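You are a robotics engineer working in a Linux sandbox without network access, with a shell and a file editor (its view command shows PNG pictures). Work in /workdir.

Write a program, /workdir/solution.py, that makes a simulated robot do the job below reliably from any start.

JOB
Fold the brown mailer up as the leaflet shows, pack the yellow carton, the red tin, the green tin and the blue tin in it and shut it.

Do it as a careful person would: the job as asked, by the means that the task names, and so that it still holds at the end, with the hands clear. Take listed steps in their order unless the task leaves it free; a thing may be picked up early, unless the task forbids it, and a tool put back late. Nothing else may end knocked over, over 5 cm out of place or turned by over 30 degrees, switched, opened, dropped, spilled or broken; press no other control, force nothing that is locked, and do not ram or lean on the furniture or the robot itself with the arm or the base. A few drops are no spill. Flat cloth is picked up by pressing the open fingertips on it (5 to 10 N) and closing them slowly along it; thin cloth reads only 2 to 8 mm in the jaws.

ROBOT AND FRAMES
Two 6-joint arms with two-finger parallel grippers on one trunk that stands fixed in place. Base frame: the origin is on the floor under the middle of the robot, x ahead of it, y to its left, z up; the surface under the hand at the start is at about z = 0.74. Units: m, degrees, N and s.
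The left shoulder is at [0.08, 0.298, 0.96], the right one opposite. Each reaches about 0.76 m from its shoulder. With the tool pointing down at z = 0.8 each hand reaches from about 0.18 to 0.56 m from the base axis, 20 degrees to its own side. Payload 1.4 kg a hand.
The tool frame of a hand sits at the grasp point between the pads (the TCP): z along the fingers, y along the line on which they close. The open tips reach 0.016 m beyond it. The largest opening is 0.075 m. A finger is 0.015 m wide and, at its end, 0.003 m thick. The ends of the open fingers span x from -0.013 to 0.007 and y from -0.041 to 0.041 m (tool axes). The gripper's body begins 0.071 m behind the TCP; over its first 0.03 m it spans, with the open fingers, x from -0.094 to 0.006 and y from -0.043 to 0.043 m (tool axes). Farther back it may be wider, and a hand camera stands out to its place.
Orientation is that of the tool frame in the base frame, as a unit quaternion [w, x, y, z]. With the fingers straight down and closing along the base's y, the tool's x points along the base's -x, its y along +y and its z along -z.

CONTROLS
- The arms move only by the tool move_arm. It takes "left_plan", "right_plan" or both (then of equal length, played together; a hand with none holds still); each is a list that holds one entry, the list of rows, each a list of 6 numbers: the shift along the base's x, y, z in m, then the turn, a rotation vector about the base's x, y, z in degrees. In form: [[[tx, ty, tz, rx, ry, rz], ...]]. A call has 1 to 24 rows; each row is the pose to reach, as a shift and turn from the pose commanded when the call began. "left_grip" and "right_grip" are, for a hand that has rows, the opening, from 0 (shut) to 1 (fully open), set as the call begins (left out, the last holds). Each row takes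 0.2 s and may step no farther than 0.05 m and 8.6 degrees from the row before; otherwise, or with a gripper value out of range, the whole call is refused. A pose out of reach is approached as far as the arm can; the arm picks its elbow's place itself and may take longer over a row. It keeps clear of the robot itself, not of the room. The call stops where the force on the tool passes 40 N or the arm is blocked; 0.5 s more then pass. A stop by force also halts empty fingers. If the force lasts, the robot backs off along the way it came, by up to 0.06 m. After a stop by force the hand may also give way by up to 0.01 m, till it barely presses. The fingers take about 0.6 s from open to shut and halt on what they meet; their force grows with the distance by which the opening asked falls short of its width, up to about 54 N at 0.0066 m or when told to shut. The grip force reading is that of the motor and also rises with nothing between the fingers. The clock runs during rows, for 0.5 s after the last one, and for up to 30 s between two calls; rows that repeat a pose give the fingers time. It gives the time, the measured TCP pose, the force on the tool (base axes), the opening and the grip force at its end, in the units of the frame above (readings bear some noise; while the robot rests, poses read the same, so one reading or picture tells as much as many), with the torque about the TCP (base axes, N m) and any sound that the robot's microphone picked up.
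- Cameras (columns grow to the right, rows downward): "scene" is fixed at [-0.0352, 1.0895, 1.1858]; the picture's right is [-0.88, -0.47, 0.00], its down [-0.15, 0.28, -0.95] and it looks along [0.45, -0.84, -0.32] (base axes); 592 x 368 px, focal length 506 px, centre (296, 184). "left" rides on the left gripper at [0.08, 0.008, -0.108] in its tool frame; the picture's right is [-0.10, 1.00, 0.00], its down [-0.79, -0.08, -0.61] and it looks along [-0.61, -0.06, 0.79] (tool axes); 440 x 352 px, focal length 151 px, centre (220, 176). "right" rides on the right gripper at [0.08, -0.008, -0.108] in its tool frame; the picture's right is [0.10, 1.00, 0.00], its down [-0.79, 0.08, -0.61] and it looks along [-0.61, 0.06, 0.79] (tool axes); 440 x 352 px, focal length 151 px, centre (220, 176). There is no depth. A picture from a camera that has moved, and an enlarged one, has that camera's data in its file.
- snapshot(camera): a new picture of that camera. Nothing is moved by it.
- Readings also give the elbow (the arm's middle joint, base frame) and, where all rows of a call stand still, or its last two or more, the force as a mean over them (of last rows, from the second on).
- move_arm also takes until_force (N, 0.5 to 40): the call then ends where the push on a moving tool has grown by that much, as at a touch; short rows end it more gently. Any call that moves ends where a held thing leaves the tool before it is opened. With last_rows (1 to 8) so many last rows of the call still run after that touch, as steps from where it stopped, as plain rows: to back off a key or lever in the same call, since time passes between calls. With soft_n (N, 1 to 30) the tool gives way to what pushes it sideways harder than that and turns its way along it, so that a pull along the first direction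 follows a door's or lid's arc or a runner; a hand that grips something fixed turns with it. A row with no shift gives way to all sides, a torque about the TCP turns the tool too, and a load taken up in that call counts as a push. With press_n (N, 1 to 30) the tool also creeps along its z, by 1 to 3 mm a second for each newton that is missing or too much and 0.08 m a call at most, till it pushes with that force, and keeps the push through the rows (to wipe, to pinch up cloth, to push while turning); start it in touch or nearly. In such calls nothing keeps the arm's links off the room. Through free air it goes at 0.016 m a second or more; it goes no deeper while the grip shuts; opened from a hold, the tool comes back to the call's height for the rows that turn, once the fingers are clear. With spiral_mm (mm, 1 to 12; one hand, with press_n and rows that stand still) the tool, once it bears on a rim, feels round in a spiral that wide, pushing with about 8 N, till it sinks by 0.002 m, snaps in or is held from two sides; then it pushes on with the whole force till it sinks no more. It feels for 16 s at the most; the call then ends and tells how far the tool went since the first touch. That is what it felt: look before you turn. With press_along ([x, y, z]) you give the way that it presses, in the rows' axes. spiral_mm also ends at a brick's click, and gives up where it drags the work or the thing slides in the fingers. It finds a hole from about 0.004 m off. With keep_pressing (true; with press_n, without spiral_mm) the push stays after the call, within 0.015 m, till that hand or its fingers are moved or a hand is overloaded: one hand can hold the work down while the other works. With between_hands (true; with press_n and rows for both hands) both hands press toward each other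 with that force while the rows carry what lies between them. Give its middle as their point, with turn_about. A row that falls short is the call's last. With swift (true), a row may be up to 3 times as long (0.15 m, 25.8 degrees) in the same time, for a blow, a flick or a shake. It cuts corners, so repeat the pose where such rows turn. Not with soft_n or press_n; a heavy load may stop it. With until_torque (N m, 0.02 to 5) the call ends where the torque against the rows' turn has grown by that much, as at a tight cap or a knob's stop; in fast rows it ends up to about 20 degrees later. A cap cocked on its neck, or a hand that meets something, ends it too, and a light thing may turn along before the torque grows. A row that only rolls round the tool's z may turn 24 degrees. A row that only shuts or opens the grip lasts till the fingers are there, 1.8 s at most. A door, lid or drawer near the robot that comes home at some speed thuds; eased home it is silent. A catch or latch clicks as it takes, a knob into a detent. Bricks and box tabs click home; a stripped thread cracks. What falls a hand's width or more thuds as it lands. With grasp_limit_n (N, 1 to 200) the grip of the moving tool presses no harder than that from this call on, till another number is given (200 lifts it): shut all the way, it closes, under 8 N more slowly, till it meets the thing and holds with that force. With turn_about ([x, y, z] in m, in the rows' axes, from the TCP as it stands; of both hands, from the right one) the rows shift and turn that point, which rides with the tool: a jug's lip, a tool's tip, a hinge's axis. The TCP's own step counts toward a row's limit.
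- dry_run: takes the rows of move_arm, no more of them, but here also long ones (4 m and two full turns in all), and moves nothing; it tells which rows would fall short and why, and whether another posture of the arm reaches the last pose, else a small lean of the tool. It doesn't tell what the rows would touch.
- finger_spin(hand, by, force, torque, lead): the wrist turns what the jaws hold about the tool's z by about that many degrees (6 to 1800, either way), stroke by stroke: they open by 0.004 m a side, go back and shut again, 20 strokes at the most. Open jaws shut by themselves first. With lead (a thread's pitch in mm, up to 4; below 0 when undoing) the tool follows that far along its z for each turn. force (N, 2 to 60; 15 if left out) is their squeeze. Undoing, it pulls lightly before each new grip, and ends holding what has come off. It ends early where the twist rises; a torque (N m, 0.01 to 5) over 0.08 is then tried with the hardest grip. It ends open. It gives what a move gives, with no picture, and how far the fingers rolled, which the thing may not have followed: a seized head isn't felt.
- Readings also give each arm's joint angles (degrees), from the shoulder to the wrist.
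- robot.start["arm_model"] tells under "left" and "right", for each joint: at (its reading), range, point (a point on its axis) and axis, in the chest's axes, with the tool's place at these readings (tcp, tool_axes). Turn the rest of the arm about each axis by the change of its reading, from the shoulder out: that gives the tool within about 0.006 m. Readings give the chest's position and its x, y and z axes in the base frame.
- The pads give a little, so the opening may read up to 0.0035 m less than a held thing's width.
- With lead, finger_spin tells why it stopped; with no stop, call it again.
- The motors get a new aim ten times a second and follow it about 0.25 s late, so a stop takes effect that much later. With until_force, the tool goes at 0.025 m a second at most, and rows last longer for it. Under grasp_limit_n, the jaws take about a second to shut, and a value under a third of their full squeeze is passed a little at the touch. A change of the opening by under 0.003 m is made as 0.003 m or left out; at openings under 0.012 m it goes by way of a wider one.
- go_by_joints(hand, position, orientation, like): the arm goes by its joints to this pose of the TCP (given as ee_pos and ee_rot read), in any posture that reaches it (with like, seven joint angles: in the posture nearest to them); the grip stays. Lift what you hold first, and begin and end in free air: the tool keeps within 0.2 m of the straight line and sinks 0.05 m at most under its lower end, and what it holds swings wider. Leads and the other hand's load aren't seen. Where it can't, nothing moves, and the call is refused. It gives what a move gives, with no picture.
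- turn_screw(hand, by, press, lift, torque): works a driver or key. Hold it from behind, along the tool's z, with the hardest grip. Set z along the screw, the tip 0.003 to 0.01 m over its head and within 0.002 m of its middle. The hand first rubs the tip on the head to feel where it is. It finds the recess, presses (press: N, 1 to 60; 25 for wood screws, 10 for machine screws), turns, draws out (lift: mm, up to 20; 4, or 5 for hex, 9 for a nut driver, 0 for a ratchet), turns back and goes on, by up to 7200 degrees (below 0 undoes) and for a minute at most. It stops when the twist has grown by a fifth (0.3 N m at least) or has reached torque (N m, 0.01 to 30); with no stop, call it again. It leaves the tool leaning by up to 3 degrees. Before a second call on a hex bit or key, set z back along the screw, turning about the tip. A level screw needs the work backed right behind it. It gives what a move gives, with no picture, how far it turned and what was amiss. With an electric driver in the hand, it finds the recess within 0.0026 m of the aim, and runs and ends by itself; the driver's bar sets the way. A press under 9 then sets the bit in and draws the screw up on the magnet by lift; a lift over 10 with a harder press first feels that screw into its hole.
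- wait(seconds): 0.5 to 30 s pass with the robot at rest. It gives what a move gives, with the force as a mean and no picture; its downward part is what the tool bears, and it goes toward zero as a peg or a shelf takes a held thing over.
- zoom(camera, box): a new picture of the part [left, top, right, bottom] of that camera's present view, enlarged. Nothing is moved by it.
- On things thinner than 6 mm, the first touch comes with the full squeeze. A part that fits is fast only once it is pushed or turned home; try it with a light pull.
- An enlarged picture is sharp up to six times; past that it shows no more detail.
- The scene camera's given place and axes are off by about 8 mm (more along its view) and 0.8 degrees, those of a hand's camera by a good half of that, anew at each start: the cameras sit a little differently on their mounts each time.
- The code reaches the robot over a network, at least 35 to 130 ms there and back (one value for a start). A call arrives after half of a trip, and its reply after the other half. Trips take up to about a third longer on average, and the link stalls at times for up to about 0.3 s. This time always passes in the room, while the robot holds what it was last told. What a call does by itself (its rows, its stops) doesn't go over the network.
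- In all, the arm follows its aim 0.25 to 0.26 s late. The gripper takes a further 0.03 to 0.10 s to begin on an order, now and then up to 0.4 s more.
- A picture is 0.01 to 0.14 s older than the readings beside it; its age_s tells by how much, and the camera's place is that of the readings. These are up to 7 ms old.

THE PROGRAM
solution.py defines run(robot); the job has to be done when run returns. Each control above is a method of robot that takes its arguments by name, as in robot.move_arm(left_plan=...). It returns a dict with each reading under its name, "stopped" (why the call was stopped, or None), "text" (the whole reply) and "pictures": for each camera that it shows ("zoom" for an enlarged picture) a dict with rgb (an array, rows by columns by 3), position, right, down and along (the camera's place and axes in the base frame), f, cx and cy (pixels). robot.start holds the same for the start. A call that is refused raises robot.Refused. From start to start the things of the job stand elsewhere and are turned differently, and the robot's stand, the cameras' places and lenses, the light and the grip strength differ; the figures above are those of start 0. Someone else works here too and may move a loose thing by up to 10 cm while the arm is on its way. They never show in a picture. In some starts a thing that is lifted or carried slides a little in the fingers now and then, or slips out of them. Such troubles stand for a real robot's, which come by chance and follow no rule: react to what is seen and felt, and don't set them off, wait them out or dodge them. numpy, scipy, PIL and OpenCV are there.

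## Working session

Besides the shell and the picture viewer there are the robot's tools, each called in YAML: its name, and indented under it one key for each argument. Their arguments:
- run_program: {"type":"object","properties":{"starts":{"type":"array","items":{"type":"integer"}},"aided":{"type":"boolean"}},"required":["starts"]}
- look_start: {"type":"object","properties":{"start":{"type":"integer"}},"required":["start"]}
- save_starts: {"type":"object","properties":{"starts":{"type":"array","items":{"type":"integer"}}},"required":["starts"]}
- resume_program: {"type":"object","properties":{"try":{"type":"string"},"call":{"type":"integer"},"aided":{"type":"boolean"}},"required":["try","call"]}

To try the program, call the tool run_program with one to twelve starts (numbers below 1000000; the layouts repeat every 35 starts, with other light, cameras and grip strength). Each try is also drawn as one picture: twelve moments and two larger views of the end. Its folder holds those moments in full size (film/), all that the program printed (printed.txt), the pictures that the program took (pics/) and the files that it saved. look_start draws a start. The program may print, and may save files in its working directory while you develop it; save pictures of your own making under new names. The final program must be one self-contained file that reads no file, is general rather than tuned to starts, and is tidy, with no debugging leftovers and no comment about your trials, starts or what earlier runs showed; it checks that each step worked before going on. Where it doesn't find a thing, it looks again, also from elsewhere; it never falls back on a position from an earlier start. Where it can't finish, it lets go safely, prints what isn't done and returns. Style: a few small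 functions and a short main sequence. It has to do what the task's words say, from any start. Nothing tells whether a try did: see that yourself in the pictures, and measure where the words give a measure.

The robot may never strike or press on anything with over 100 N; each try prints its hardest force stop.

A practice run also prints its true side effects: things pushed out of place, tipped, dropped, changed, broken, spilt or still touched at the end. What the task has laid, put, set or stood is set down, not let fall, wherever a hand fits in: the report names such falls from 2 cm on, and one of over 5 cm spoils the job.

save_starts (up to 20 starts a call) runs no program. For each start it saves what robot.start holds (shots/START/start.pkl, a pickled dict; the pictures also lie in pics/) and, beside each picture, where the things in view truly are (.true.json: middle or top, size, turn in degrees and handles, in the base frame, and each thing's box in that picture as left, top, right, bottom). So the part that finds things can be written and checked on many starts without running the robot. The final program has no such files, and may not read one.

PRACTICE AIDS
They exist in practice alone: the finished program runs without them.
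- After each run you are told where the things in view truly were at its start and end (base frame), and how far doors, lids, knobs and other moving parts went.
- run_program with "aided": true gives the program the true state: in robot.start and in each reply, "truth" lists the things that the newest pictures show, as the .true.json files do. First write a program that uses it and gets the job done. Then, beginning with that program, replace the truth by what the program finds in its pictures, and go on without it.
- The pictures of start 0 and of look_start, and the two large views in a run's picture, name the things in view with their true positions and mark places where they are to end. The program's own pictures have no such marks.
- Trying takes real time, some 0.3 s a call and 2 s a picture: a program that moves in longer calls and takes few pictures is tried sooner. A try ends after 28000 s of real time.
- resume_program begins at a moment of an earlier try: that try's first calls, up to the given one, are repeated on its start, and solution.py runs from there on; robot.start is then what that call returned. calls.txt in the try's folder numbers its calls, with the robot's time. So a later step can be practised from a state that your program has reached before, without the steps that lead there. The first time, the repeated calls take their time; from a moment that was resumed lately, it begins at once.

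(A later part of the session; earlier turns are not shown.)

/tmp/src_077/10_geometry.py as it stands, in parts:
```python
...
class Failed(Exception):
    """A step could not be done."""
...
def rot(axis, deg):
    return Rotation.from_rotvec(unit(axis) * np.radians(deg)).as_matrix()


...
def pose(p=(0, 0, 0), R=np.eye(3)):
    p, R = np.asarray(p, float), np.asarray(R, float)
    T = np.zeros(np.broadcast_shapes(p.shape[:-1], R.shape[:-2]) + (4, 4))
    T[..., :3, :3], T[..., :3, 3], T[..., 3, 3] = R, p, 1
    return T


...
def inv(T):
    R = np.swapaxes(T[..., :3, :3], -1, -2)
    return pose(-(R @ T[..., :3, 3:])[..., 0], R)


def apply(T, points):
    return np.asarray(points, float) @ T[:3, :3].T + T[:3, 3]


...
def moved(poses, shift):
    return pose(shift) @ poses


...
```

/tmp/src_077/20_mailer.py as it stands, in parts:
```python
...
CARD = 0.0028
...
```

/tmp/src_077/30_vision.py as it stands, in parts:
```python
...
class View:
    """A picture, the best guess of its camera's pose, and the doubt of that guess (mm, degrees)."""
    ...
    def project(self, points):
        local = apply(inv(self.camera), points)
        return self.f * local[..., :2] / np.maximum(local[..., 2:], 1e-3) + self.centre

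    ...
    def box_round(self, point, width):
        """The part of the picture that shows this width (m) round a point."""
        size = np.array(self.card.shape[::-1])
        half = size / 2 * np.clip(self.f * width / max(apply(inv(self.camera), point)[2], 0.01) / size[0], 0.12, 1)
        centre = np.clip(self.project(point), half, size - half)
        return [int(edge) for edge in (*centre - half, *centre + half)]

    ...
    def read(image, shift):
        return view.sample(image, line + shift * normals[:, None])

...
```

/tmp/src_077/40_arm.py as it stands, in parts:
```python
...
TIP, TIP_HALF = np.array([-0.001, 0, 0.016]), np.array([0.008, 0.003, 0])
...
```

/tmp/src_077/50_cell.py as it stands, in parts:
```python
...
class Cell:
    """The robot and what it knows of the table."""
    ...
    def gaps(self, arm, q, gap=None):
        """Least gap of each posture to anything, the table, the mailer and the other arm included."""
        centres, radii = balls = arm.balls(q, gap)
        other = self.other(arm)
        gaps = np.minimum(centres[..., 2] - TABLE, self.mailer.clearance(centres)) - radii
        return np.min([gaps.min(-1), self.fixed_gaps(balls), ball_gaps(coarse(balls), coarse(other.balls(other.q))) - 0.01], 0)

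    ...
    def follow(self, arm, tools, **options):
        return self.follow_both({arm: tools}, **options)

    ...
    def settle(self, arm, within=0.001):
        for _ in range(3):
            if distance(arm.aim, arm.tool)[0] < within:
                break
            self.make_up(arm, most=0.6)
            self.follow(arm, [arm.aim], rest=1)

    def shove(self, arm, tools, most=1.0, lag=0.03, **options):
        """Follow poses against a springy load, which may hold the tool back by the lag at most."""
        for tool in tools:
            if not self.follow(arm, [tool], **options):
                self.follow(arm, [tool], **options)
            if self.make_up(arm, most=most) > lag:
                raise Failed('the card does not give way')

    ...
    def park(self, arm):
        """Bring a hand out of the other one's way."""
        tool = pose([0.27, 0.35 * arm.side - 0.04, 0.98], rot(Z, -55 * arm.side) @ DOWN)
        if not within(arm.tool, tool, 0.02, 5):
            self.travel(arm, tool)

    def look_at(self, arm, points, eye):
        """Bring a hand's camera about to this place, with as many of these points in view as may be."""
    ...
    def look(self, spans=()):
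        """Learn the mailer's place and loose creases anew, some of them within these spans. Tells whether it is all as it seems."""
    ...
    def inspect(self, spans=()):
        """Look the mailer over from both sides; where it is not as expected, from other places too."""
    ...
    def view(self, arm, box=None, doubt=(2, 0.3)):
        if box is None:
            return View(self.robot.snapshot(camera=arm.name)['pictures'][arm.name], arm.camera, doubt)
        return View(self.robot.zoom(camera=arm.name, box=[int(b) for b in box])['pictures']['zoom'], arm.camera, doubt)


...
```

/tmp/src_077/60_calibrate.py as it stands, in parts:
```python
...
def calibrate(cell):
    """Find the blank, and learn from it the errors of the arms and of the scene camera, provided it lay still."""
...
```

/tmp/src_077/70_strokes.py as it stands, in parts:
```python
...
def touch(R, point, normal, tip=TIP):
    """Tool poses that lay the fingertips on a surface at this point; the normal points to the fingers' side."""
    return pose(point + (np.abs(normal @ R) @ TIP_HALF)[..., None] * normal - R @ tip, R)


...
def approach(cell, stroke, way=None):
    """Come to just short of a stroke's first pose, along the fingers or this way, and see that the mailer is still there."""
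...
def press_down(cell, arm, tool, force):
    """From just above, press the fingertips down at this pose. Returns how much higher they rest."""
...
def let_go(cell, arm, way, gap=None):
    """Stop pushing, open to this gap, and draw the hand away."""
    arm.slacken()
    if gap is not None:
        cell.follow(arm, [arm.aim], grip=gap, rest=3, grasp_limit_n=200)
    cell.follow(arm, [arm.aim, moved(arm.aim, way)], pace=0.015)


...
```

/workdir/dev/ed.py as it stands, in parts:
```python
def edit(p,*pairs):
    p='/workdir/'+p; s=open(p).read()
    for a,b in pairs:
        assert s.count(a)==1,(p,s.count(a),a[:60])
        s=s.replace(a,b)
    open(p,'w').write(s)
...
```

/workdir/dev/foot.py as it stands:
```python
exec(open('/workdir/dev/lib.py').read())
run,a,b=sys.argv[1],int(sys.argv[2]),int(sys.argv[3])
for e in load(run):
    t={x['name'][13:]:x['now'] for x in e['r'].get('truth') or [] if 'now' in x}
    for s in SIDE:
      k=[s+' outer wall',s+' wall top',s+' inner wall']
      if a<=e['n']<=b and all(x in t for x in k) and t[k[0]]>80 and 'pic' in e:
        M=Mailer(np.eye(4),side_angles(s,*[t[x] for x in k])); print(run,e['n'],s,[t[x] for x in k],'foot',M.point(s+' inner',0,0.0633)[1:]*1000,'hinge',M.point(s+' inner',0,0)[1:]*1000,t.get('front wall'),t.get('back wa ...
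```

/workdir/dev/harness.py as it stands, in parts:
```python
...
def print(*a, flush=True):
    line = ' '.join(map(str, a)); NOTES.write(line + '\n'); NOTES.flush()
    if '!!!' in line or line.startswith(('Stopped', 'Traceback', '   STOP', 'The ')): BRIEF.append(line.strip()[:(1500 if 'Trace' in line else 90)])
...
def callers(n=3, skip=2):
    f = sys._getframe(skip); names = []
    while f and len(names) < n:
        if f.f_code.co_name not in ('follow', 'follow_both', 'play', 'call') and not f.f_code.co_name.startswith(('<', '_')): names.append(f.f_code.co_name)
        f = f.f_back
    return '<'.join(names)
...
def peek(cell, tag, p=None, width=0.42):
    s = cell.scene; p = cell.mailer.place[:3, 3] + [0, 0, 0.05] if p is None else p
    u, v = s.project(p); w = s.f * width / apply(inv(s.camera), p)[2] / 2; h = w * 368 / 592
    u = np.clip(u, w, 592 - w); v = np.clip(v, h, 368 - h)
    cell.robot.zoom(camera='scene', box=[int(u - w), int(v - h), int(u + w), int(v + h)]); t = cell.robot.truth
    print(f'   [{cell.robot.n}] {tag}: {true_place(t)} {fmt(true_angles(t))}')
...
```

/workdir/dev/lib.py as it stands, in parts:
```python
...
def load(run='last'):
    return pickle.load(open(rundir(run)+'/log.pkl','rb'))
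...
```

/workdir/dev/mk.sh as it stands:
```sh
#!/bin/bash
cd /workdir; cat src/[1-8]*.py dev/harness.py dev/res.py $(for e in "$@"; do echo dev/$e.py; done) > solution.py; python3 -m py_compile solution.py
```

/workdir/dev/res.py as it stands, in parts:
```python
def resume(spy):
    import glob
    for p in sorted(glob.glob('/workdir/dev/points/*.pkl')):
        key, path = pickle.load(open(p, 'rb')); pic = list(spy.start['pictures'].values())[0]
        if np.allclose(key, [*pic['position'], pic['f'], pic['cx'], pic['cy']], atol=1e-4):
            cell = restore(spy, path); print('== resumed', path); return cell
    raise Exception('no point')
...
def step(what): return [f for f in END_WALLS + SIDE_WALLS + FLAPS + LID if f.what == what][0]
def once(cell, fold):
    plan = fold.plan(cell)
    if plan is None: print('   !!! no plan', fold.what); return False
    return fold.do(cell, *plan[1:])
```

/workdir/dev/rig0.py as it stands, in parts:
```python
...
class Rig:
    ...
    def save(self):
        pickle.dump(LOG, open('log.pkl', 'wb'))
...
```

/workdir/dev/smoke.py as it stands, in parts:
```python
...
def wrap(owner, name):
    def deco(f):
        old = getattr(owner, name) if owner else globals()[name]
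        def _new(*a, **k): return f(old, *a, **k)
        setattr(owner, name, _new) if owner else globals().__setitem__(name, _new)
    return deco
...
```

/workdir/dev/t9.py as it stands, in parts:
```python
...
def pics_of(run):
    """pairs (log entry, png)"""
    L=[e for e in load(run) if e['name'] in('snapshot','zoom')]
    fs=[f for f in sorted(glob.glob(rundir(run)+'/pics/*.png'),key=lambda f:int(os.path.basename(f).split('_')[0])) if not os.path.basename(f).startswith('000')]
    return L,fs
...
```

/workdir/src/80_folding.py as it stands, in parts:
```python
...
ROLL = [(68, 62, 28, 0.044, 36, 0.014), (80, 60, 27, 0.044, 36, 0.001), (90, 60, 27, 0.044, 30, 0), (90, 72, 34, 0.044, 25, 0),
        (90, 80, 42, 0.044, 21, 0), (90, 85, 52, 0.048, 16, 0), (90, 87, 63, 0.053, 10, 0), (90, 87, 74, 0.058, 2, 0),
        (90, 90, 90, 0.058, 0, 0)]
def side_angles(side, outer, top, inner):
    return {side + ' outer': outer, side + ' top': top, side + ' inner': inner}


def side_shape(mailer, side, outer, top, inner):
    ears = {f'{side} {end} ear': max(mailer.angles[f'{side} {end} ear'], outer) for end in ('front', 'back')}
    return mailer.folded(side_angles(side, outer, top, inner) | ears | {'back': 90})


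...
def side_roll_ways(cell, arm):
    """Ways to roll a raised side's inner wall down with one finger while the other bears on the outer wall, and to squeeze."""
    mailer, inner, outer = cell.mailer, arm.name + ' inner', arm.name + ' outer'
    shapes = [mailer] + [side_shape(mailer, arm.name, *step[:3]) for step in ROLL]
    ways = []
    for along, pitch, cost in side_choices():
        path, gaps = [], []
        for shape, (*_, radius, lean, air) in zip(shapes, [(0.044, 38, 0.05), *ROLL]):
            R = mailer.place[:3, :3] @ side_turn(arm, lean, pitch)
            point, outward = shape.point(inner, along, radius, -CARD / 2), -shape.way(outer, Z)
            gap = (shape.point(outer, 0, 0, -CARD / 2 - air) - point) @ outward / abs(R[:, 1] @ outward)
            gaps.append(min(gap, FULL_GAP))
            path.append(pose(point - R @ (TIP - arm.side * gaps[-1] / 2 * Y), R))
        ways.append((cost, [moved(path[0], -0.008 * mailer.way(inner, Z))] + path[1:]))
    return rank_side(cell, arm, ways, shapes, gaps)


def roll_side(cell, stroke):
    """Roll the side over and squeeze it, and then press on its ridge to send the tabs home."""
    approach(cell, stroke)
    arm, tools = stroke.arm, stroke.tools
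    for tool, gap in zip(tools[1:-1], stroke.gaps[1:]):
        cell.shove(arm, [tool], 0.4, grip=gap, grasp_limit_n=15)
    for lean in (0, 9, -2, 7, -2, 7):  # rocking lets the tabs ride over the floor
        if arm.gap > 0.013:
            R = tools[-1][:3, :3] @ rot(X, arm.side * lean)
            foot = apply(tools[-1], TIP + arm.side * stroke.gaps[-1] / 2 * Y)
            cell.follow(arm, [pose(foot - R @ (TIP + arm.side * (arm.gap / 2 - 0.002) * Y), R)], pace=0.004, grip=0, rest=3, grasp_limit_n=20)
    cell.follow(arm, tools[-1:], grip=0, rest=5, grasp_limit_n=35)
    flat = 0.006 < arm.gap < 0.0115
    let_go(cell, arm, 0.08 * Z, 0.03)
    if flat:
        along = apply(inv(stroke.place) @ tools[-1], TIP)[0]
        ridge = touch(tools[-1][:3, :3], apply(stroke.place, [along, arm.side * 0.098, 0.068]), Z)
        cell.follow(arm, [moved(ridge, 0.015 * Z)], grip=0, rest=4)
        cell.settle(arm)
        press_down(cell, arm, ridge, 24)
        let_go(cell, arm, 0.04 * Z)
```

```bash
cd /workdir && cat src/40_arm.py; sed -n 1,60p src/10_geometry.py; cat dev/lib.py dev/show.py
```

```text
# ---------------------------------------------------------------- one arm: its true pose and the room it takes

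TIP, TIP_HALF = np.array([-0.001, 0, 0.016]), np.array([0.008, 0.003, 0])
FULL_GAP = 0.075
SOFTNESS = np.array([0.12, 0.14, 0.22, 2.6, 2.8, 2.5])  # degrees that a joint gives way for each N m
LEAST_ELBOW = 34  # a straighter arm strays from its way
MOST_LEAD = np.array([0.7, 0.8, 1.0, 4.5, 4.5, 3.0])


def finger_balls():
    """Balls (x, y, z, radius) that fill one finger, with its pad on y = 0."""
    balls = []
    for up, thick, wide in [(2, 4, 13), (6, 4, 17), (10, 4, 20), (15, 5, 25), (20, 5, 29), (26, 6, 34), (33, 8, 40),
                            (42, 12, 48), (53, 17, 60), (68, 22, 95)]:
        count = int(np.ceil((wide - thick) / max(thick, 5))) + 1
        balls += [(x, max(thick / 2 - 1, 0), 16 - up, thick / 2) for x in np.linspace(6 - thick / 2, 6 - wide + thick / 2, count)]
    return np.array(balls) / 1000


FINGER = finger_balls()
HAND = np.array([(x, y, -76, 14) for x in (-8, -32, -56, -80) for y in (-26, 0, 26)]
                + [(-44, 0, z, 31) for z in (-105, -135, -165)] + [(-80, 0, -100, 16), (90, 0, -120, 22)]
                + [(x, 0, -120, 11) for x in (0, 20, 40, 60)]) / 1000


def hand_balls(gap):
    finger = FINGER + [0, gap / 2, 0, 0]
    return np.vstack([finger, finger * [1, -1, 1, 1], HAND])


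class Arm:
    """The motors' readings of an arm, and the corrections that turn them into its true pose."""

    def __init__(self, name, start):
        self.name, self.side = name, SIDE[name]
        self.read(start)
        self.slacken()
        self.command = self.reading
        self.mount = inv(self.reading) @ stated_pose(start['pictures'][name])
        self.eye = self.mount
        self.errors = np.zeros(18)
        self.load = np.zeros((0, 4))

    def slacken(self):
        """Aim at where the arm is, with no push."""
        self.goal, self.lead, self.push, self.push_at = self.q, np.zeros(6), np.zeros(3), TIP

    def read(self, reply):
        w, x, y, z = reply[self.name + '_ee_rot']
        self.reading = pose(reply[self.name + '_ee_pos'], Rotation.from_quat([x, y, z, w]).as_matrix())
        self.q = inverse(self.side, self.reading)
        self.gap = reply[self.name + '_finger_gap']
        self.force = np.array(reply[self.name + '_wrist_force'])

    def ends(self, errors):
        """Corrections at the shoulder and at the hand."""
        shoulder = pose([0.06, 0.3 * self.side, 0.96])
        return shoulder @ small(errors[6:12]) @ inv(shoulder), small(errors[12:]) @ self.mount @ inv(self.eye)

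    def tool_at(self, q, errors=None):
        errors = self.errors if errors is None else errors
        base, hand = self.ends(errors)
        return base @ forward(self.side, q + errors[:6])[0] @ hand

    def joints_for(self, tools):
        base, hand = self.ends(self.errors)
        return inverse(self.side, inv(base) @ tools @ inv(hand)) - self.errors[:6]

    @property
    def tool(self):
        return self.tool_at(self.q)

    @property
    def aim(self):
        return self.tool_at(self.goal)

    @property
    def tip(self):
        return apply(self.tool, TIP)

    @property
    def camera(self):
        return self.tool @ self.eye

    def commands(self, q):
        """Poses to ask for, so that the soft joints stand at q while the hand exerts its push."""
        points = forward(self.side, q[:, None] + np.eye(7, 6) * 0.01)[0] @ np.r_[self.push_at, 1]
        torques = (points[:, :6, :3] - points[:, 6:, :3]) @ self.push / np.radians(0.01)
        q = q + self.lead + SOFTNESS * torques
        return forward(self.side, q + np.maximum(LEAST_ELBOW - q[:, 2:3], 0) * [0, -0.49, 1, -0.51, 0, 0])[0]

    def balls(self, q, gap=None):
        """Centres and radii of balls that fill the hand and the arm at joint angles q."""
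        tools, joints = self.tool_at(q), forward(self.side, q + self.errors[:6])[1]
        hand = np.vstack([hand_balls(self.gap if gap is None else gap), self.load])
        centres = [hand[:, :3] @ np.swapaxes(tools[..., :3, :3], -1, -2) + tools[..., None, :3, 3]]
        radii = [hand[:, 3]]
        for i, (count, radius) in enumerate([(4, 0.042), (7, 0.037), (2, 0.035)]):
            share = np.linspace(0 if i else 0.3, 1, count, endpoint=False)[:, None]
            centres.append(joints[..., i, None, :] * (1 - share) + joints[..., i + 1, None, :] * share)
            radii.append([radius] * count)
        motor = unit(np.cross(joints[..., 3, :] - joints[..., 2, :], arm_plane(self.side, q[..., 0])[1]))
        centres.append((joints[..., 3, :] + 0.052 * motor)[..., None, :])
        return np.concatenate(centres, -2), np.concatenate(radii + [[0.038]])


def box_distance(points, low, high):
    return np.linalg.norm(np.maximum(np.maximum(np.array(low) - points, points - np.array(high)), 0), axis=-1)


def ball_gaps(first, second):
    """Least gap between each posture's balls and a second, fixed set of balls."""
    (centres, radii), (others, sizes) = first, second
    square = dot(centres, centres)[..., None] + dot(others, others) - 2 * centres @ others.T
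    return (np.sqrt(np.maximum(square, 0)) - sizes - radii[:, None]).min((-1, -2))


def coarse(balls):
    """The same balls without most of the small ones in the fingers."""
    centres, radii = balls
    keep = (radii > 0.005) | (np.arange(len(radii)) % 4 == 0)
    return centres[..., keep, :], np.maximum(radii[keep], 0.006)
import copy
import itertools
from functools import partial

import cv2
import numpy as np
from scipy.ndimage import map_coordinates
from scipy.optimize import least_squares
from scipy.spatial.transform import Rotation

SIDE = {'left': 1, 'right': -1}
OTHER = {'left': 'right', 'right': 'left'}
TABLE = 0.74
X, Y, Z = np.eye(3)


class Failed(Exception):
    """A step could not be done."""


# ---------------------------------------------------------------- geometry

def unit(v):
    v = np.asarray(v, float)
    return v / np.maximum(np.linalg.norm(v, axis=-1, keepdims=True), 1e-12)


def dot(a, b):
    return (a * b).sum(-1)


def sind(deg):
    return np.sin(np.radians(deg))


def cosd(deg):
    return np.cos(np.radians(deg))


def angle(y, x):
    return np.degrees(np.arctan2(y, x))


def rot(axis, deg):
    return Rotation.from_rotvec(unit(axis) * np.radians(deg)).as_matrix()


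def rotvec(R):
    return Rotation.from_matrix(R).as_rotvec(degrees=True)


def pose(p=(0, 0, 0), R=np.eye(3)):
    p, R = np.asarray(p, float), np.asarray(R, float)
    T = np.zeros(np.broadcast_shapes(p.shape[:-1], R.shape[:-2]) + (4, 4))
    T[..., :3, :3], T[..., :3, 3], T[..., 3, 3] = R, p, 1
    return T


def small(x):
    """A pose from a shift in mm and a rotation vector in degrees."""
import glob,pickle,json,sys,os
for f in sorted(glob.glob('/workdir/src/*.py')): exec(open(f).read())
from PIL import Image
np.set_printoptions(precision=2,suppress=True,linewidth=200)
def rundir(run):
    return sorted(glob.glob('/workdir/runs/*'))[-1] if run=='last' else glob.glob('/workdir/runs/'+run+'*')[0]
def load(run='last'):
    return pickle.load(open(rundir(run)+'/log.pkl','rb'))
def shot(s):
    d=pickle.load(open(f'/workdir/shots/{s}/start.pkl','rb')); T={}
    for c in ('scene','left','right'):
        for t in json.load(open(f'/workdir/shots/{s}/pics/000_{c}.true.json'))['things']: T[t['name']]=t
    return d,T
def xyyaw(T): return np.array([T[0,3]*1000,T[1,3]*1000,angle(T[1,0],T[0,0])])
def why_not(cell, arm, ways, shapes, gap=0, touched=(), ignored=(), beside=None, count=1, depth=0.03, top=6):
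    cost, tools = (np.array(column) for column in zip(*ways)); joints = arm.joints_for(tools); reach = joint_room(joints).min(1)
    keep=np.nonzero(reach>3)[0][:1500]; print(len(ways),'ways',len(keep),'in reach; best reach',reach.max())
    if not len(keep):
        i=reach.argmax(); print(joints[i]); return []
    cats={}
    for step,shape in enumerate(shapes):
        centres, radii = balls = arm.balls(joints[keep, step], np.broadcast_to(gap,len(shapes))[step])
        back = np.r_[np.tile(TIP[2] - FINGER[:, 2], 2), np.ones(len(radii) - 2 * len(FINGER))]
        g={'fixed':cell.fixed_gaps(balls),'table':(centres[..., 2] - TABLE - radii)[:, back > 0.03].min(1) * 2}
        for n in PANELS:
            if n in ignored: continue
            m=back>depth if n in touched else back>-1
            g[n]=(shape.clearance(centres[:,m],[n])-radii[m]).min(1)
        if beside is not None: g['beside']=(ball_gaps(coarse(balls), beside) - 0.014) / 2
        for k,v in g.items(): cats[k,step]=v
    keys=list(cats); A=np.array([cats[k] for k in keys])*1000
    for j in np.argsort(-A.min(0))[:top]:
        o=np.argsort(A[:,j])[:4]; print(keep[j],'cost',cost[keep[j]],'reach %.0f'%reach[keep[j]],tools[keep[j],0,:3,2],tools[keep[j],0,:3,0],[(keys[i],round(A[i,j],1)) for i in o])
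    return []
def state(run,n):
    s=pickle.load(open(f'{rundir(run)}/state_{n}.pkl','rb')); cell=Cell.__new__(Cell); cell.locked,cell.clicks=set(),0; cell.__dict__.update(s['rest'])
    def make(cls,d):
        o=cls.__new__(cls); o.__dict__.update(d); return o
    cell.arms={h:make(Arm,d) for h,d in s['arms'].items()}; cell.scene=make(View,s['scene']); cell.mailer=Mailer(*s['mailer'])
    cell.items={k:make(Item,d) for k,d in s['items'].items()}
    return cell
def fmt(a): return ' '.join(f'{k}={v:.0f}' for k,v in a.items() if abs(v)>1.5)
exec(open('/workdir/dev/t9.py').read().split("if __name__")[0])
sys.path.insert(0,'/workdir/dev')
from sheet import sheet
L,fs=pics_of(sys.argv[1]); a,b=map(int,sys.argv[2:4]); cams=sys.argv[4].split(',') if len(sys.argv)>4 and sys.argv[4]!='all' else None
sel=[(e,f) for e,f in zip(L,fs) if a<=e['n']<=b and (cams is None or e['kw']['camera'] in cams)]
print([(e['n'],os.path.basename(f)) for e,f in sel])
sheet([f for e,f in sel],int(sys.argv[5]) if len(sys.argv)>5 else 3,int(sys.argv[6]) if len(sys.argv)>6 else 520)
```

```bash
cd /workdir && grep -n "press_down<roll" runs/078_start3/trace.txt | cut -c1-150; cat dev/ed.py; cat > /tmp/e.py <<'E'
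exec(open('dev/ed.py').read())
p='src/80_folding.py'
edit(p,("    shapes = [mailer] + [side_shape(mailer, arm.name, *step[:3]) for step in ROLL]\n",
"    first = np.minimum([mailer.angles[name] for name in side_angles(arm.name, 0, 0, 0)], ROLL[0][:3])\n    shapes = [side_shape(mailer, arm.name, *step[:3]) for step in [first, *ROLL]]\n"))
s=open(p).read(); i=s.index('def roll_side')
s=s[:i]+'''def squeeze_side(cell, stroke):
    """Squeeze a rolled side flat, rocking so that the tabs ride over the floor, and wipe them down into their slots."""
    arm, tool = stroke.arm, stroke.tools[-1]
    foot = apply(tool, TIP + arm.side * stroke.gaps[-1] / 2 * Y)
    for lean in (0, 9, -2, 7, -2, 7):
        if arm.gap > 0.013:
            R = tool[:3, :3] @ rot(X, arm.side * lean)
            cell.follow(arm, [pose(foot - R @ (TIP + arm.side * (arm.gap / 2 - 0.002) * Y), R)], pace=0.004, grip=0, rest=3, grasp_limit_n=20)
    cell.follow(arm, [tool], grip=0, rest=5, grasp_limit_n=35)
    if not 0.006 < arm.gap < 0.0115:
        return False
    cell.follow(arm, [tool], grip=0, rest=2, grasp_limit_n=8)
    arm.push = -16 * Z
    cell.follow(arm, [moved(tool, -0.004 * Z)], pace=0.002, rest=2)
    return True


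def roll_side(cell, stroke):
    """Roll the side over and squeeze it, and then press on its ridge to send the tabs home."""
    approach(cell, stroke)
    arm, steps = stroke.arm, list(zip(stroke.tools, stroke.gaps))
    for tool, gap in steps[1:-1]:
        cell.shove(arm, [tool], 0.4, grip=gap, grasp_limit_n=15)
    if not squeeze_side(cell, stroke):
        for tool, gap in steps[-2:1:-1]:
            cell.follow(arm, [tool], grip=gap, grasp_limit_n=200)
        raise Failed('the side does not lie flat')
    let_go(cell, arm, 0.08 * Z, 0.03)
    along = apply(inv(stroke.place) @ stroke.tools[-1], TIP)[0]
    ridge = touch(stroke.tools[-1][:3, :3], apply(stroke.place, [along, arm.side * 0.098, 0.068]), Z)
    cell.follow(arm, [moved(ridge, 0.015 * Z)], grip=0, rest=4)
    cell.settle(arm)
    press_down(cell, arm, ridge, 24)
    let_go(cell, arm, 0.04 * Z)
'''
open(p,'w').write(s)
E
python3 /tmp/e.py
cat > dev/pk.py <<'E'
@wrap(Cell, 'shove')
def _(old, self, *a, **k):
    old(self, *a, **k); who = callers(1, 3)
    if who in PEEK: peek(self, 'peek ' + who)
@wrap(Cell, 'follow')
def _(old, self, *a, **k):
    r = old(self, *a, **k); who = sys._getframe(2).f_code.co_name
    if who in PEEK_FOLLOW: peek(self, f'peek {who} gap {a[0].gap * 1000:.1f}')
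    return r
@wrap(None, 'let_go')
def _(old, cell, *a, **k):
    old(cell, *a, **k)
    if callers(1, 3) == 'roll_side': peek(cell, 'after roll_side')
PEEK, PEEK_FOLLOW = ('raise_side', 'roll_side', 'shut_lid'), ('squeeze_side',)
E
cat > dev/e1.py <<'E'
PEEK = ()
def experiment(spy):
    cell = resume(spy)
    once(cell, step('roll over the left side'))
E
dev/mk.sh pk e1; ls dev/points; cat dev/peeky.py dev/full.py
```

```text
30:785 l n6 tip[-25.4  98.3  69.2] miss[-0.4  0.4  0.3] F[1.1 0.  3.1] gap 0.0 lead[ 0.1 -0.1  0.1 -0.2  0.1  0.2] press_down<roll_side<do
31:786 l n2 tip[-25.2  98.8  68.6] miss[-0.2  0.8 -1.4] F[ 2.8 -3.1  6.4] gap 0.0 lead[ 0.1 -0.1  0.1 -0.2  0.1  0.2] press_down<roll_side<do
32:787 l n2 tip[-25.5  99.   67. ] miss[-0.5  1.  -1.6] F[ 0.5  0.4 13.2] gap 0.0 lead[ 0.1 -0.1  0.1 -0.2  0.1  0.2] press_down<roll_side<do
33:788 l n2 tip[-25.7  98.7  65.4] miss[-0.7  0.7 -3.1] F[ 1.3 -0.8 20. ] gap 0.0 lead[ 0.1 -0.1  0.1 -0.2  0.1  0.2] press_down<roll_side<do
def edit(p,*pairs):
    p='/workdir/'+p; s=open(p).read()
    for a,b in pairs:
        assert s.count(a)==1,(p,s.count(a),a[:60])
        s=s.replace(a,b)
    open(p,'w').write(s)
def between(p,a,b,new):
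    p='/workdir/'+p; s=open(p).read(); i=s.index(a); j=s.index(b,i) if b else len(s)
    open(p,'w').write(s[:i]+new+s[j:])
077_start0_752.pkl
077_start16_802.pkl
077_start3_743.pkl
077_start8_753.pkl
@wrap(Cell, 'shove')
def _(old, self, *a, **k):
    old(self, *a, **k); who = callers(1, 3)
    if who in ('raise_side', 'roll_side', 'shut_lid'): peek(self, 'peek ' + who)
@wrap(EarPress, 'take')
def _(old, self, cell, hold):
    old(self, cell, hold); peek(cell, f'peek earpress gap {hold.arm.gap * 1000:.0f}')
def experiment(spy):
    main(spy)
def experiment(spy):
    main(spy)
```

resume_program:
  try: "077_start8"
  call: 753
  aided: true

```text
start 8: the program ran to its end; ended at 1421 s after 58 calls; force stops 0; side effects: none; picture: runs/081_start8/film.png
truly, at the start (base frame, m): brown mailer middle [0.336, 0.009, 0.741], turned -105.0 degrees; yellow carton middle [0.21, -0.316, 0.751], turned -15.0 degrees; brown mailer inside top [0.339, 0.008, 0.743], turned -105.0 degrees; red tin middle [0.228, 0.318, 0.75], turned -8.0 degrees; green tin middle [0.395, 0.379, 0.75], turned 19.0 degrees; blue tin middle [0.453, -0.342, 0.75], turned 34.0 degrees; brown mailer right outer wall middle [0.299, -0.122, 0.741], turned to 0.0 degrees (shut 90.0, open 0.0); brown mailer right wall top middle [0.29, -0.156, 0.741], turned to 0.0 degrees (shut 90.0, open 0.0); brown mailer right back ear middle [0.393, -0.14, 0.741], turned to 0.0 degrees (shut 90.0, open 0.0); brown mailer left front ear middle [0.278, 0.159, 0.741], turned to -0.0 degrees (shut 90.0, open 0.0); brown mailer left outer wall middle [0.372, 0.14, 0.741], turned to 0.0 degrees (shut 90.0, open 0.0); brown mailer right inner wall middle [0.28, -0.19, 0.741], turned to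 0.0 degrees (shut 90.0, open 0.0); brown mailer left wall top middle [0.381, 0.175, 0.741], turned to 0.0 degrees (shut 90.0, open 0.0); brown mailer right front ear middle [0.21, -0.089, 0.741], turned to -0.0 degrees (shut 90.0, open 0.0); brown mailer front wall middle [0.243, 0.035, 0.741], turned to 0.0 degrees (shut 90.0, open 0.0); brown mailer left inner wall middle [0.391, 0.209, 0.741], turned to 0.0 degrees (shut 90.0, open 0.0)
truly, at the end (base frame, m): brown mailer middle [0.4, -0.104, 0.741], turned -90.0 degrees; yellow carton middle [0.363, -0.505, 0.751], turned -89.0 degrees; brown mailer inside top [0.404, -0.104, 0.743], turned -90.0 degrees; red tin middle [0.228, 0.318, 0.75], turned -8.0 degrees; green tin middle [0.395, 0.379, 0.75], turned 19.0 degrees; blue tin middle [0.479, -0.507, 0.75], turned 27.0 degrees; brown mailer left lid wing middle [0.474, 0.013, 0.87], turned to 0.1 degrees (shut 90.0, open 0.0); brown mailer right lid wing middle [0.474, -0.22, 0.87], turned to 2.2 degrees (shut 90.0, open 0.0); brown mailer right inner wall middle [0.401, -0.309, 0.752], turned to 18.9 degrees (shut 90.0, open 0.0); brown mailer tuck flap middle [0.484, -0.103, 0.959], turned to -1.4 degrees (shut 90.0, open 0.0); brown mailer left wall top middle [0.4, -0.003, 0.808], turned to 69.5 degrees (shut 90.0, open 0.0); brown mailer right wall top middle [0.401, -0.275, 0.742], turned to 0.6 degrees (shut 90.0, open 0.0); brown mailer right back ear middle [0.438, -0.204, 0.775], turned to 88.0 degrees (shut 90.0, open 0.0); brown mailer right front ear middle [0.363, -0.205, 0.775], turned to 87.7 degrees (shut 90.0, open 0.0); brown mailer right outer wall middle [0.401, -0.24, 0.741], turned to 0.0 degrees (shut 90.0, open 0.0); brown mailer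 left back ear middle [0.437, -0.003, 0.775], turned to 89.6 degrees (shut 90.0, open 0.0)
truly, parts that move: brown mailer right outer wall turns from 90 (shut) to 0 (open) degrees: 0 at the start, 0 to 0 on the way, 0 at the end; brown mailer right wall top turns from 90 (shut) to 0 (open) degrees: 0 at the start, 0 to 0.6 on the way, 0.6 at the end; brown mailer right back ear turns from 90 (shut) to 0 (open) degrees: 0 at the start, 0 to 88 on the way, 88 at the end; brown mailer left front ear turns from 90 (shut) to 0 (open) degrees: -0 at the start, -0 to 90.8 on the way, 89.6 at the end; brown mailer left outer wall turns from 90 (shut) to 0 (open) degrees: 0 at the start, 0 to 90.4 on the way, 89.8 at the end; brown mailer right inner wall turns from 90 (shut) to 0 (open) degrees: 0 at the start, 0 to 18.9 on the way, 18.9 at the end; brown mailer left wall top turns from 90 (shut) to 0 (open) degrees: 0 at the start, 0 to 98.3 on the way, 69.5 at the end; brown mailer right front ear turns from 90 (shut) to 0 (open) degrees: -0 at the start, -0 to 87.7 on the way, 87.7 at the end
!!! NOT DONE roll over the left side 811
end 811 real 54 cpu 6
```

```bash
cd /workdir && r=$(ls runs | tail -1); grep -v -E "approach<|rehearsal" runs/$r/notes.txt | cut -c1-200; python3 dev/foot.py $r 700 900 | cut -c1-100; grep -E "squeeze|press_down<roll" runs/$r/trace.txt | cut -c1-110
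```

```text
== resumed /workdir/runs/077_start8/state_753.pkl
== 753 roll over the left side left -1/3  (real 3, waited 0)
   [779] peek squeeze_side gap 26.2: [ 404. -103.    1.  741.    0.] LFE=90 LI=68 LO=89 LT=95 LBE=90 RFE=88 front=86 RBE=88 back=86
   [781] peek squeeze_side gap 20.7: [ 404. -103.    1.  741.    0.] LFE=90 LO=89 LI=85 LT=83 LBE=90 RFE=88 front=86 RBE=88 back=86
   [783] peek squeeze_side gap 21.1: [ 404. -103.    1.  741.    0.] LFE=90 LI=90 LO=90 LT=78 LBE=90 RFE=88 front=86 RBE=88 back=86
   [785] peek squeeze_side gap 15.1: [ 404. -103.    1.  741.    0.] LFE=90 LO=89 LI=102 LT=72 LBE=90 RFE=88 front=86 RBE=88 back=86
   [787] peek squeeze_side gap 8.8: [ 404. -103.    1.  741.    0.] LFE=90 LO=90 LI=110 LT=70 LBE=90 RFE=88 front=86 RBE=88 back=86
   [789] peek squeeze_side gap 8.7: [ 404. -103.    1.  741.    0.] LFE=90 LO=90 LI=111 LT=69 LBE=90 RFE=88 front=86 RBE=88 back=86
   [791] peek squeeze_side gap 8.7: [ 404. -103.    1.  741.    0.] LFE=90 LO=90 LI=111 LT=69 LBE=90 RFE=88 front=86 RBE=88 back=86
   [793] peek squeeze_side gap 8.7: [ 404. -103.    1.  741.    0.] LFE=90 LO=90 LI=110 LT=70 LBE=90 RFE=88 front=86 RBE=88 back=86
   [796] after roll_side: [ 404. -103.    1.  741.    0.] LT=69 LFE=90 LI=109 LO=90 RFE=88 front=86 RBE=88 back=86 LBE=90
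   [804] after roll_side: [ 404. -102.    1.  741.    0.] LT=70 RFE=88 front=86 RBE=88 back=86 LFE=90 LI=109 LO=90
   [811] inspect<do [ 388.9 -113.8   -1.1] err [-11.1  -9.8  -1.1] n713 s0.003 front=84 back=86 LFE=90 LBE=90(90) LW=-1(0) LO=90 LT=90(70) LI=90 RW=1(2)
   !!! NOT DONE roll over the left side 811
== end 811 real 54 waited 49 cpu 6
081_start8 779 left [89.3, 94.7, 67.5] foot [77.03  5.98] hinge [97.11 66.01] 86.2 85.9
081_start8 781 left [89.0, 82.7, 84.8] foot [82.73  5.94] hinge [97.51 67.49] 86.2 85.9
081_start8 783 left [90.4, 78.2, 89.6] foot [83.04  5.9 ] hinge [95.98 67.86] 86.2 85.9
081_start8 785 left [89.4, 72.0, 101.7] foot [89.74  5.86] hinge [97.34 68.7 ] 86.2 85.9
081_start8 787 left [90.3, 69.7, 110.4] foot [96.82  5.56] hinge [96.38 68.86] 86.2 85.9
081_start8 789 left [90.0, 69.2, 110.8] foot [96.75  5.65] hinge [96.75 68.95] 86.2 85.9
081_start8 791 left [90.0, 69.2, 110.8] foot [96.75  5.65] hinge [96.75 68.95] 86.2 85.9
081_start8 793 left [90.0, 69.6, 110.5] foot [96.84  5.61] hinge [96.73 68.91] 86.2 85.9
081_start8 796 left [89.9, 69.4, 109.1] foot [95.09  5.66] hinge [96.86 68.94] 86.2 85.9
081_start8 804 left [89.8, 69.5, 109.0] foot [95.09  5.67] hinge [96.97 68.94] 86.2 85.9
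778 l n4 tip[-24.6  91.8  11.6] miss[ 0.5 -0.7  3.1] F[-4.1  5.8  7.3] gap 26.2 lead[ 0.1  0.3  0.1 -0.1 -1.1 
780 l n6 tip[-24.2  94.1  11.6] miss[1.2 0.4 1.4] F[-0.7  4.2  6. ] gap 20.7 lead[ 0.1  0.3  0.1 -0.1 -1.1  0.
782 l n7 tip[-23.8  94.    9.7] miss[ 1.1 -2.   1.5] F[-1.9  7.1  6.5] gap 21.1 lead[ 0.1  0.3  0.1 -0.1 -1.1 
784 l n6 tip[-24.   96.8   9.7] miss[1.2 0.7 0.1] F[-1.9  3.7  4.5] gap 15.1 lead[ 0.1  0.3  0.1 -0.1 -1.1  0.
786 l n6 tip[-23.9 100.3   8.4] miss[1.  1.2 0. ] F[-0.6  6.6  4.9] gap 8.8 lead[ 0.1  0.3  0.1 -0.1 -1.1  0.8
788 l n6 tip[-23.3 100.6   8.5] miss[ 1.6  0.8 -0. ] F[ 5.  -2.8  4.6] gap 8.7 lead[ 0.1  0.3  0.1 -0.1 -1.1  
790 l n3 tip[-23.3 100.6   8.5] miss[ 1.6  0.8 -0. ] F[ 4.4 -2.9  3.4] gap 8.7 lead[ 0.1  0.3  0.1 -0.1 -1.1  
792 l n4 tip[-24.7 101.7   5.6] miss[0.3 1.8 1.1] F[-1.8  1.9 24.7] gap 8.7 lead[ 0.1  0.3  0.1 -0.1 -1.1  0.8
799 l n5 tip[-26.7  99.   69.9] miss[-1.5  0.9  1. ] F[0.  0.9 5.2] gap 0.0 lead[ 0.1  0.1 -0.1  0.1 -0.4  0.1
800 l n2 tip[-26.9  99.3  69.6] miss[-1.8  1.2 -0.3] F[ 3.  -1.7  8.3] gap 0.0 lead[ 0.1  0.1 -0.1  0.1 -0.4  
801 l n2 tip[-27.4  99.7  68.3] miss[-2.3  1.7 -1.3] F[ 3.3 -1.5 15.2] gap 0.0 lead[ 0.1  0.1 -0.1  0.1 -0.4  
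802 l n2 tip[-27.9 100.3  67. ] miss[-2.7  2.2 -2.6] F[ 0.3  0.5 22. ] gap 0.0 lead[ 0.1  0.1 -0.1  0.1 -0.4  
```

```bash
cd /workdir && cat dev/t9.py | head -30; python3 - <<'E'
exec(open('/workdir/dev/lib.py').read())
L=load('077_start8')
for e in L:
    if 'pic' in e and e['kw']['camera']!='scene':
        cam=e['cams'][e['kw']['camera']]; M=e['mailer'][0]
        d=min(np.linalg.norm(cam[:3,3]-apply(M,[0,s*0.097,0])) for s in (1,-1))
        if d<0.17 or e['name']=='zoom' and e['n']<200: print(e['n'],e['name'],e['kw'],round(d,3),round(e['pic']['f']),apply(inv(M),cam[:3,3]))
E
ls dev/*.py | tr '\n' ' '
```

```text
exec(open('/workdir/dev/lib.py').read())
def pics_of(run):
    """pairs (log entry, png)"""
    L=[e for e in load(run) if e['name'] in('snapshot','zoom')]
    fs=[f for f in sorted(glob.glob(rundir(run)+'/pics/*.png'),key=lambda f:int(os.path.basename(f).split('_')[0])) if not os.path.basename(f).startswith('000')]
    return L,fs
if __name__=='__main__':
    L,fs=pics_of(sys.argv[1]); print(len(L),len(fs))
    for e,f in zip(L,fs):
        if e['name']!='snapshot' or e['kw']['camera']=='scene' or 'pic' not in e or e['n']<int(sys.argv[2]): continue
        pic=dict(e['pic'],rgb=np.array(Image.open(f).convert('RGB')))
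        v=View(pic,e['cams'][e['kw']['camera']])
        t={x['name']:x for x in e['r'].get('truth') or []}
        for n in ['yellow carton']:
            it,miss=find_item(v,n)
            print(e['n'],os.path.basename(f),colour_mask(v,n).sum(),round(miss*1000,1),None if it is None else xyyaw(it.place), t.get(n,{}).get('centre'),t.get(n,{}).get('yaw'),t.get(n,{}).get('size'))
10 zoom {'camera': 'left', 'box': [222, 123, 302, 187]} 0.264 832 [-0.09  0.04  0.24]
11 zoom {'camera': 'left', 'box': [139, 130, 219, 194]} 0.264 832 [-0.09  0.04  0.24]
23 snapshot {'camera': 'left'} 0.141 151 [-0.05  0.09  0.13]
27 zoom {'camera': 'right', 'box': [220, 129, 300, 193]} 0.295 832 [ 0.1  -0.28  0.21]
28 zoom {'camera': 'right', 'box': [138, 122, 218, 186]} 0.295 832 [ 0.1  -0.28  0.21]
50 zoom {'camera': 'left', 'box': [160, 51, 253, 125]} 0.46 715 [-0.2   0.32  0.35]
51 zoom {'camera': 'left', 'box': [248, 68, 335, 138]} 0.46 760 [-0.2   0.32  0.35]
52 zoom {'camera': 'left', 'box': [161, 230, 214, 272]} 0.46 1255 [-0.2   0.32  0.35]
54 zoom {'camera': 'right', 'box': [222, 81, 305, 148]} 0.508 794 [ 0.04 -0.47  0.35]
55 zoom {'camera': 'right', 'box': [130, 123, 202, 180]} 0.508 924 [ 0.04 -0.47  0.35]
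64 zoom {'camera': 'right', 'box': [143, 103, 282, 215]} 0.332 475 [-0.03 -0.36  0.21]
70 zoom {'camera': 'right', 'box': [144, 102, 280, 211]} 0.322 488 [ 0.03 -0.34  0.21]
74 zoom {'camera': 'right', 'box': [138, 100, 287, 218]} 0.308 446 [-0.01 -0.34  0.19]
91 zoom {'camera': 'right', 'box': [183, 37, 317, 144]} 0.496 496 [ 0.12 -0.51  0.24]
95 zoom {'camera': 'right', 'box': [139, 80, 294, 205]} 0.331 426 [ 0.14 -0.35  0.17]
114 zoom {'camera': 'right', 'box': [258, 51, 417, 178]} 0.507 418 [ 0.24 -0.48  0.23]
187 snapshot {'camera': 'left'} 0.169 151 [-0.05  0.06  0.16]
218 snapshot {'camera': 'right'} 0.148 151 [ 0.09 -0.12  0.12]
293 snapshot {'camera': 'right'} 0.163 151 [-0.01 -0.06  0.16]
430 snapshot {'camera': 'left'} 0.164 151 [-0.07  0.07  0.14]
548 snapshot {'camera': 'right'} 0.121 151 [ 0.01 -0.12  0.12]
585 snapshot {'camera': 'right'} 0.13 151 [ 0.   -0.15  0.12]
619 snapshot {'camera': 'left'} 0.101 151 [0.01 0.13 0.09]
656 snapshot {'camera': 'left'} 0.13 151 [0.01 0.15 0.12]
715 snapshot {'camera': 'right'} 0.117 151 [-0.03 -0.16  0.09]
959 snapshot {'camera': 'right'} 0.156 151 [-0.13 -0.1   0.08]
1034 snapshot {'camera': 'left'} 0.167 151 [-0.05  0.13  0.16]
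1035 snapshot {'camera': 'right'} 0.16 151 [-0.07 -0.07  0.14]
dev/an.py dev/ang.py dev/base.py dev/colors.py dev/colors2.py dev/crops.py dev/e1.py dev/e10.py dev/e11.py dev/e12.py dev/e13.py dev/e14.py dev/e15.py dev/e16.py dev/e17.py dev/e18.py dev/e2.py dev/e3.py dev/e4.py dev/e5.py dev/e6.py dev/e7.py dev/e8.py dev/e9.py dev/ed.py dev/feas.py dev/flat.py dev/foot.py dev/fr.py dev/fr2.py dev/full.py dev/harness.py dev/harness_old.py dev/layouts.py dev/lib.py dev/peeky.py dev/pk.py dev/plan_map.py dev/point.py dev/res.py dev/rig0.py dev/rolls.py dev/sheet.py dev/show.py dev/smoke.py dev/t.py dev/t10.py dev/t2.py dev/t3.py dev/t4.py dev/t5.py dev/t6.py dev/t7.py dev/t8.py dev/t9.py dev/tr.py 
```

```bash
cd /workdir && cat > dev/e2.py <<'E'
def experiment(spy):
    cell = Cell(spy); calibrate(cell); cell.inspect()
    M = cell.mailer; arm = cell.arms['left']; cell.park(cell.arms['right'])
    for p in ([0.0, 0.097, 0.0], [0, 0.238, 0]):
        P = apply(M.place, p)
        cell.look_at(arm, P[None] + np.array([[0, 0, 0], [0.03, 0, 0], [-0.03, 0, 0], [0, 0.03, 0], [0, -0.03, 0]]), P + [0, 0, 0.15])
        v = cell.view(arm); cell.look()
        for du in (-0.035, 0.035):
            cell.view(arm, v.box_round(apply(M.place, np.add(p, [du, 0, 0])), 0.075))
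E
dev/mk.sh e2; grep -n "def box_round" -A8 src/30_vision.py
```

```text
36:    def box_round(self, point, width):
37-        """The part of the picture that shows this width (m) round a point."""
38-        size = np.array(self.card.shape[::-1])
39-        half = size / 2 * np.clip(self.f * width / max(apply(inv(self.camera), point)[2], 0.01) / size[0], 0.12, 1)
40-        centre = np.clip(self.project(point), half, size - half)
41-        return [int(edge) for edge in (*centre - half, *centre + half)]
42-
43-    @staticmethod
44-    def sample(image, pixels, outside=np.nan):
```

run_program:
  starts: [3]
  aided: true

```text
start 3: the program ran to its end; ended at 114 s after 70 calls; force stops 0; side effects: none; picture: runs/082_start3/film.png
truly, at the start (base frame, m): brown mailer middle [0.409, 0.044, 0.741], turned -102.0 degrees; yellow carton middle [0.407, -0.295, 0.751], turned -52.0 degrees; brown mailer inside top [0.413, 0.043, 0.743], turned -102.0 degrees; red tin middle [0.297, 0.311, 0.75], turned -78.0 degrees; green tin middle [0.39, 0.312, 0.75], turned 101.0 degrees; blue tin middle [0.498, -0.206, 0.75], turned -96.0 degrees; brown mailer left front ear middle [0.342, 0.189, 0.741], turned to -0.0 degrees (shut 90.0, open 0.0); brown mailer left outer wall middle [0.437, 0.177, 0.741], turned to 0.0 degrees (shut 90.0, open 0.0); brown mailer left wall top middle [0.444, 0.212, 0.741], turned to 0.0 degrees (shut 90.0, open 0.0); brown mailer left inner wall middle [0.452, 0.247, 0.741], turned to 0.0 degrees (shut 90.0, open 0.0); brown mailer front wall middle [0.315, 0.064, 0.741], turned to 0.0 degrees (shut 90.0, open 0.0); brown mailer right wall top middle [0.373, -0.124, 0.741], turned to 0.0 degrees (shut 90.0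, open 0.0); brown mailer right front ear middle [0.289, -0.062, 0.741], turned to -0.0 degrees (shut 90.0, open 0.0); brown mailer right inner wall middle [0.366, -0.159, 0.741], turned to 0.0 degrees (shut 90.0, open 0.0); brown mailer right outer wall middle [0.381, -0.089, 0.741], turned to 0.0 degrees (shut 90.0, open 0.0); brown mailer left back ear middle [0.529, 0.15, 0.741], turned to 0.0 degrees (shut 90.0, open 0.0)
truly, at the end (base frame, m): brown mailer middle [0.409, 0.044, 0.741], turned -102.0 degrees; yellow carton middle [0.407, -0.295, 0.751], turned -52.0 degrees; brown mailer inside top [0.413, 0.043, 0.743], turned -102.0 degrees; red tin middle [0.297, 0.311, 0.75], turned -78.0 degrees; green tin middle [0.39, 0.312, 0.75], turned 101.0 degrees; blue tin middle [0.498, -0.206, 0.75], turned -96.0 degrees; brown mailer left front ear middle [0.342, 0.189, 0.741], turned to -0.0 degrees (shut 90.0, open 0.0); brown mailer left inner wall middle [0.452, 0.247, 0.741], turned to 0.0 degrees (shut 90.0, open 0.0); brown mailer left wall top middle [0.444, 0.212, 0.741], turned to 0.0 degrees (shut 90.0, open 0.0); brown mailer left outer wall middle [0.437, 0.177, 0.741], turned to 0.0 degrees (shut 90.0, open 0.0); brown mailer left back ear middle [0.529, 0.15, 0.741], turned to 0.0 degrees (shut 90.0, open 0.0); brown mailer front wall middle [0.315, 0.064, 0.741], turned to 0.0 degrees (shut 90.0, open 0.0); brown mailer back wall middle [0.503, 0.024, 0.741], turned to -0.0 degrees (shut 90.0, open 0.0); brown mailer left lid wing middle [0.621, 0.118, 0.741], turned to 0.0 degrees (shut 90.0, open 0.0); leaflet middle [0.643, 0.447, 0.873], turned -90.0 degrees; brown mailer right front ear middle [0.289, -0.062, 0.741], turned to -0.0 degrees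 (shut 90.0, open 0.0)
truly, parts that move: brown mailer left front ear turns from 90 (shut) to 0 (open) degrees: -0 at the start, -0 to -0 on the way, -0 at the end; brown mailer left outer wall turns from 90 (shut) to 0 (open) degrees: 0 at the start, 0 to 0 on the way, 0 at the end; brown mailer left wall top turns from 90 (shut) to 0 (open) degrees: 0 at the start, 0 to 0 on the way, 0 at the end; brown mailer left inner wall turns from 90 (shut) to 0 (open) degrees: 0 at the start, 0 to 0 on the way, 0 at the end; brown mailer front wall turns from 90 (shut) to 0 (open) degrees: 0 at the start, 0 to 0 on the way, 0 at the end; brown mailer right wall top turns from 90 (shut) to 0 (open) degrees: 0 at the start, 0 to 0 on the way, 0 at the end; brown mailer right front ear turns from 90 (shut) to 0 (open) degrees: -0 at the start, -0 to -0 on the way, -0 at the end; brown mailer right inner wall turns from 90 (shut) to 0 (open) degrees: 0 at the start, 0 to 0 on the way, 0 at the end
end 70 real 60 cpu 16
```

```bash
cd /workdir && python3 - <<'E'
exec(open('/workdir/dev/t9.py').read().split("if __name__")[0])
L,fs=pics_of('082'); out=[]
sel=[(e,f) for e,f in zip(L,fs) if e['name']=='zoom' and e['kw']['camera']=='left'][-4:]
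for k,(e,f) in enumerate(sel):
    pic=dict(e['pic'],rgb=np.array(Image.open(f).convert('RGB'))); v=View(pic,e['cams']['left']); M=e['mailer'][0]
    u0=(-0.035,0.035)[k%2]; v0=(0.097,0.238)[k//2]
    us=u0+np.arange(-250,250)*0.0001; vs=v0-np.arange(-150,150)*0.0001
    P=apply(M,np.stack([*np.meshgrid(us,vs),np.full((300,500),CARD)],-1)); px=v.project(P).astype(np.float32)
    im=cv2.remap(pic['rgb'],px[...,0],px[...,1],cv2.INTER_LINEAR)
    for j in range(0,300,10): im[j,:(20 if j%50==0 else 8)]=255
    out.append(im); print(e['n'],apply(inv(M),e['cams']['left'][:3,3]))
Image.fromarray(np.vstack([np.hstack(out[:2]),np.hstack(out[2:])])).save('/tmp/a.png')
E
```

```text
62 [0.01 0.1  0.17]
63 [0.01 0.1  0.17]
69 [0.   0.25 0.18]
70 [0.   0.25 0.18]
```

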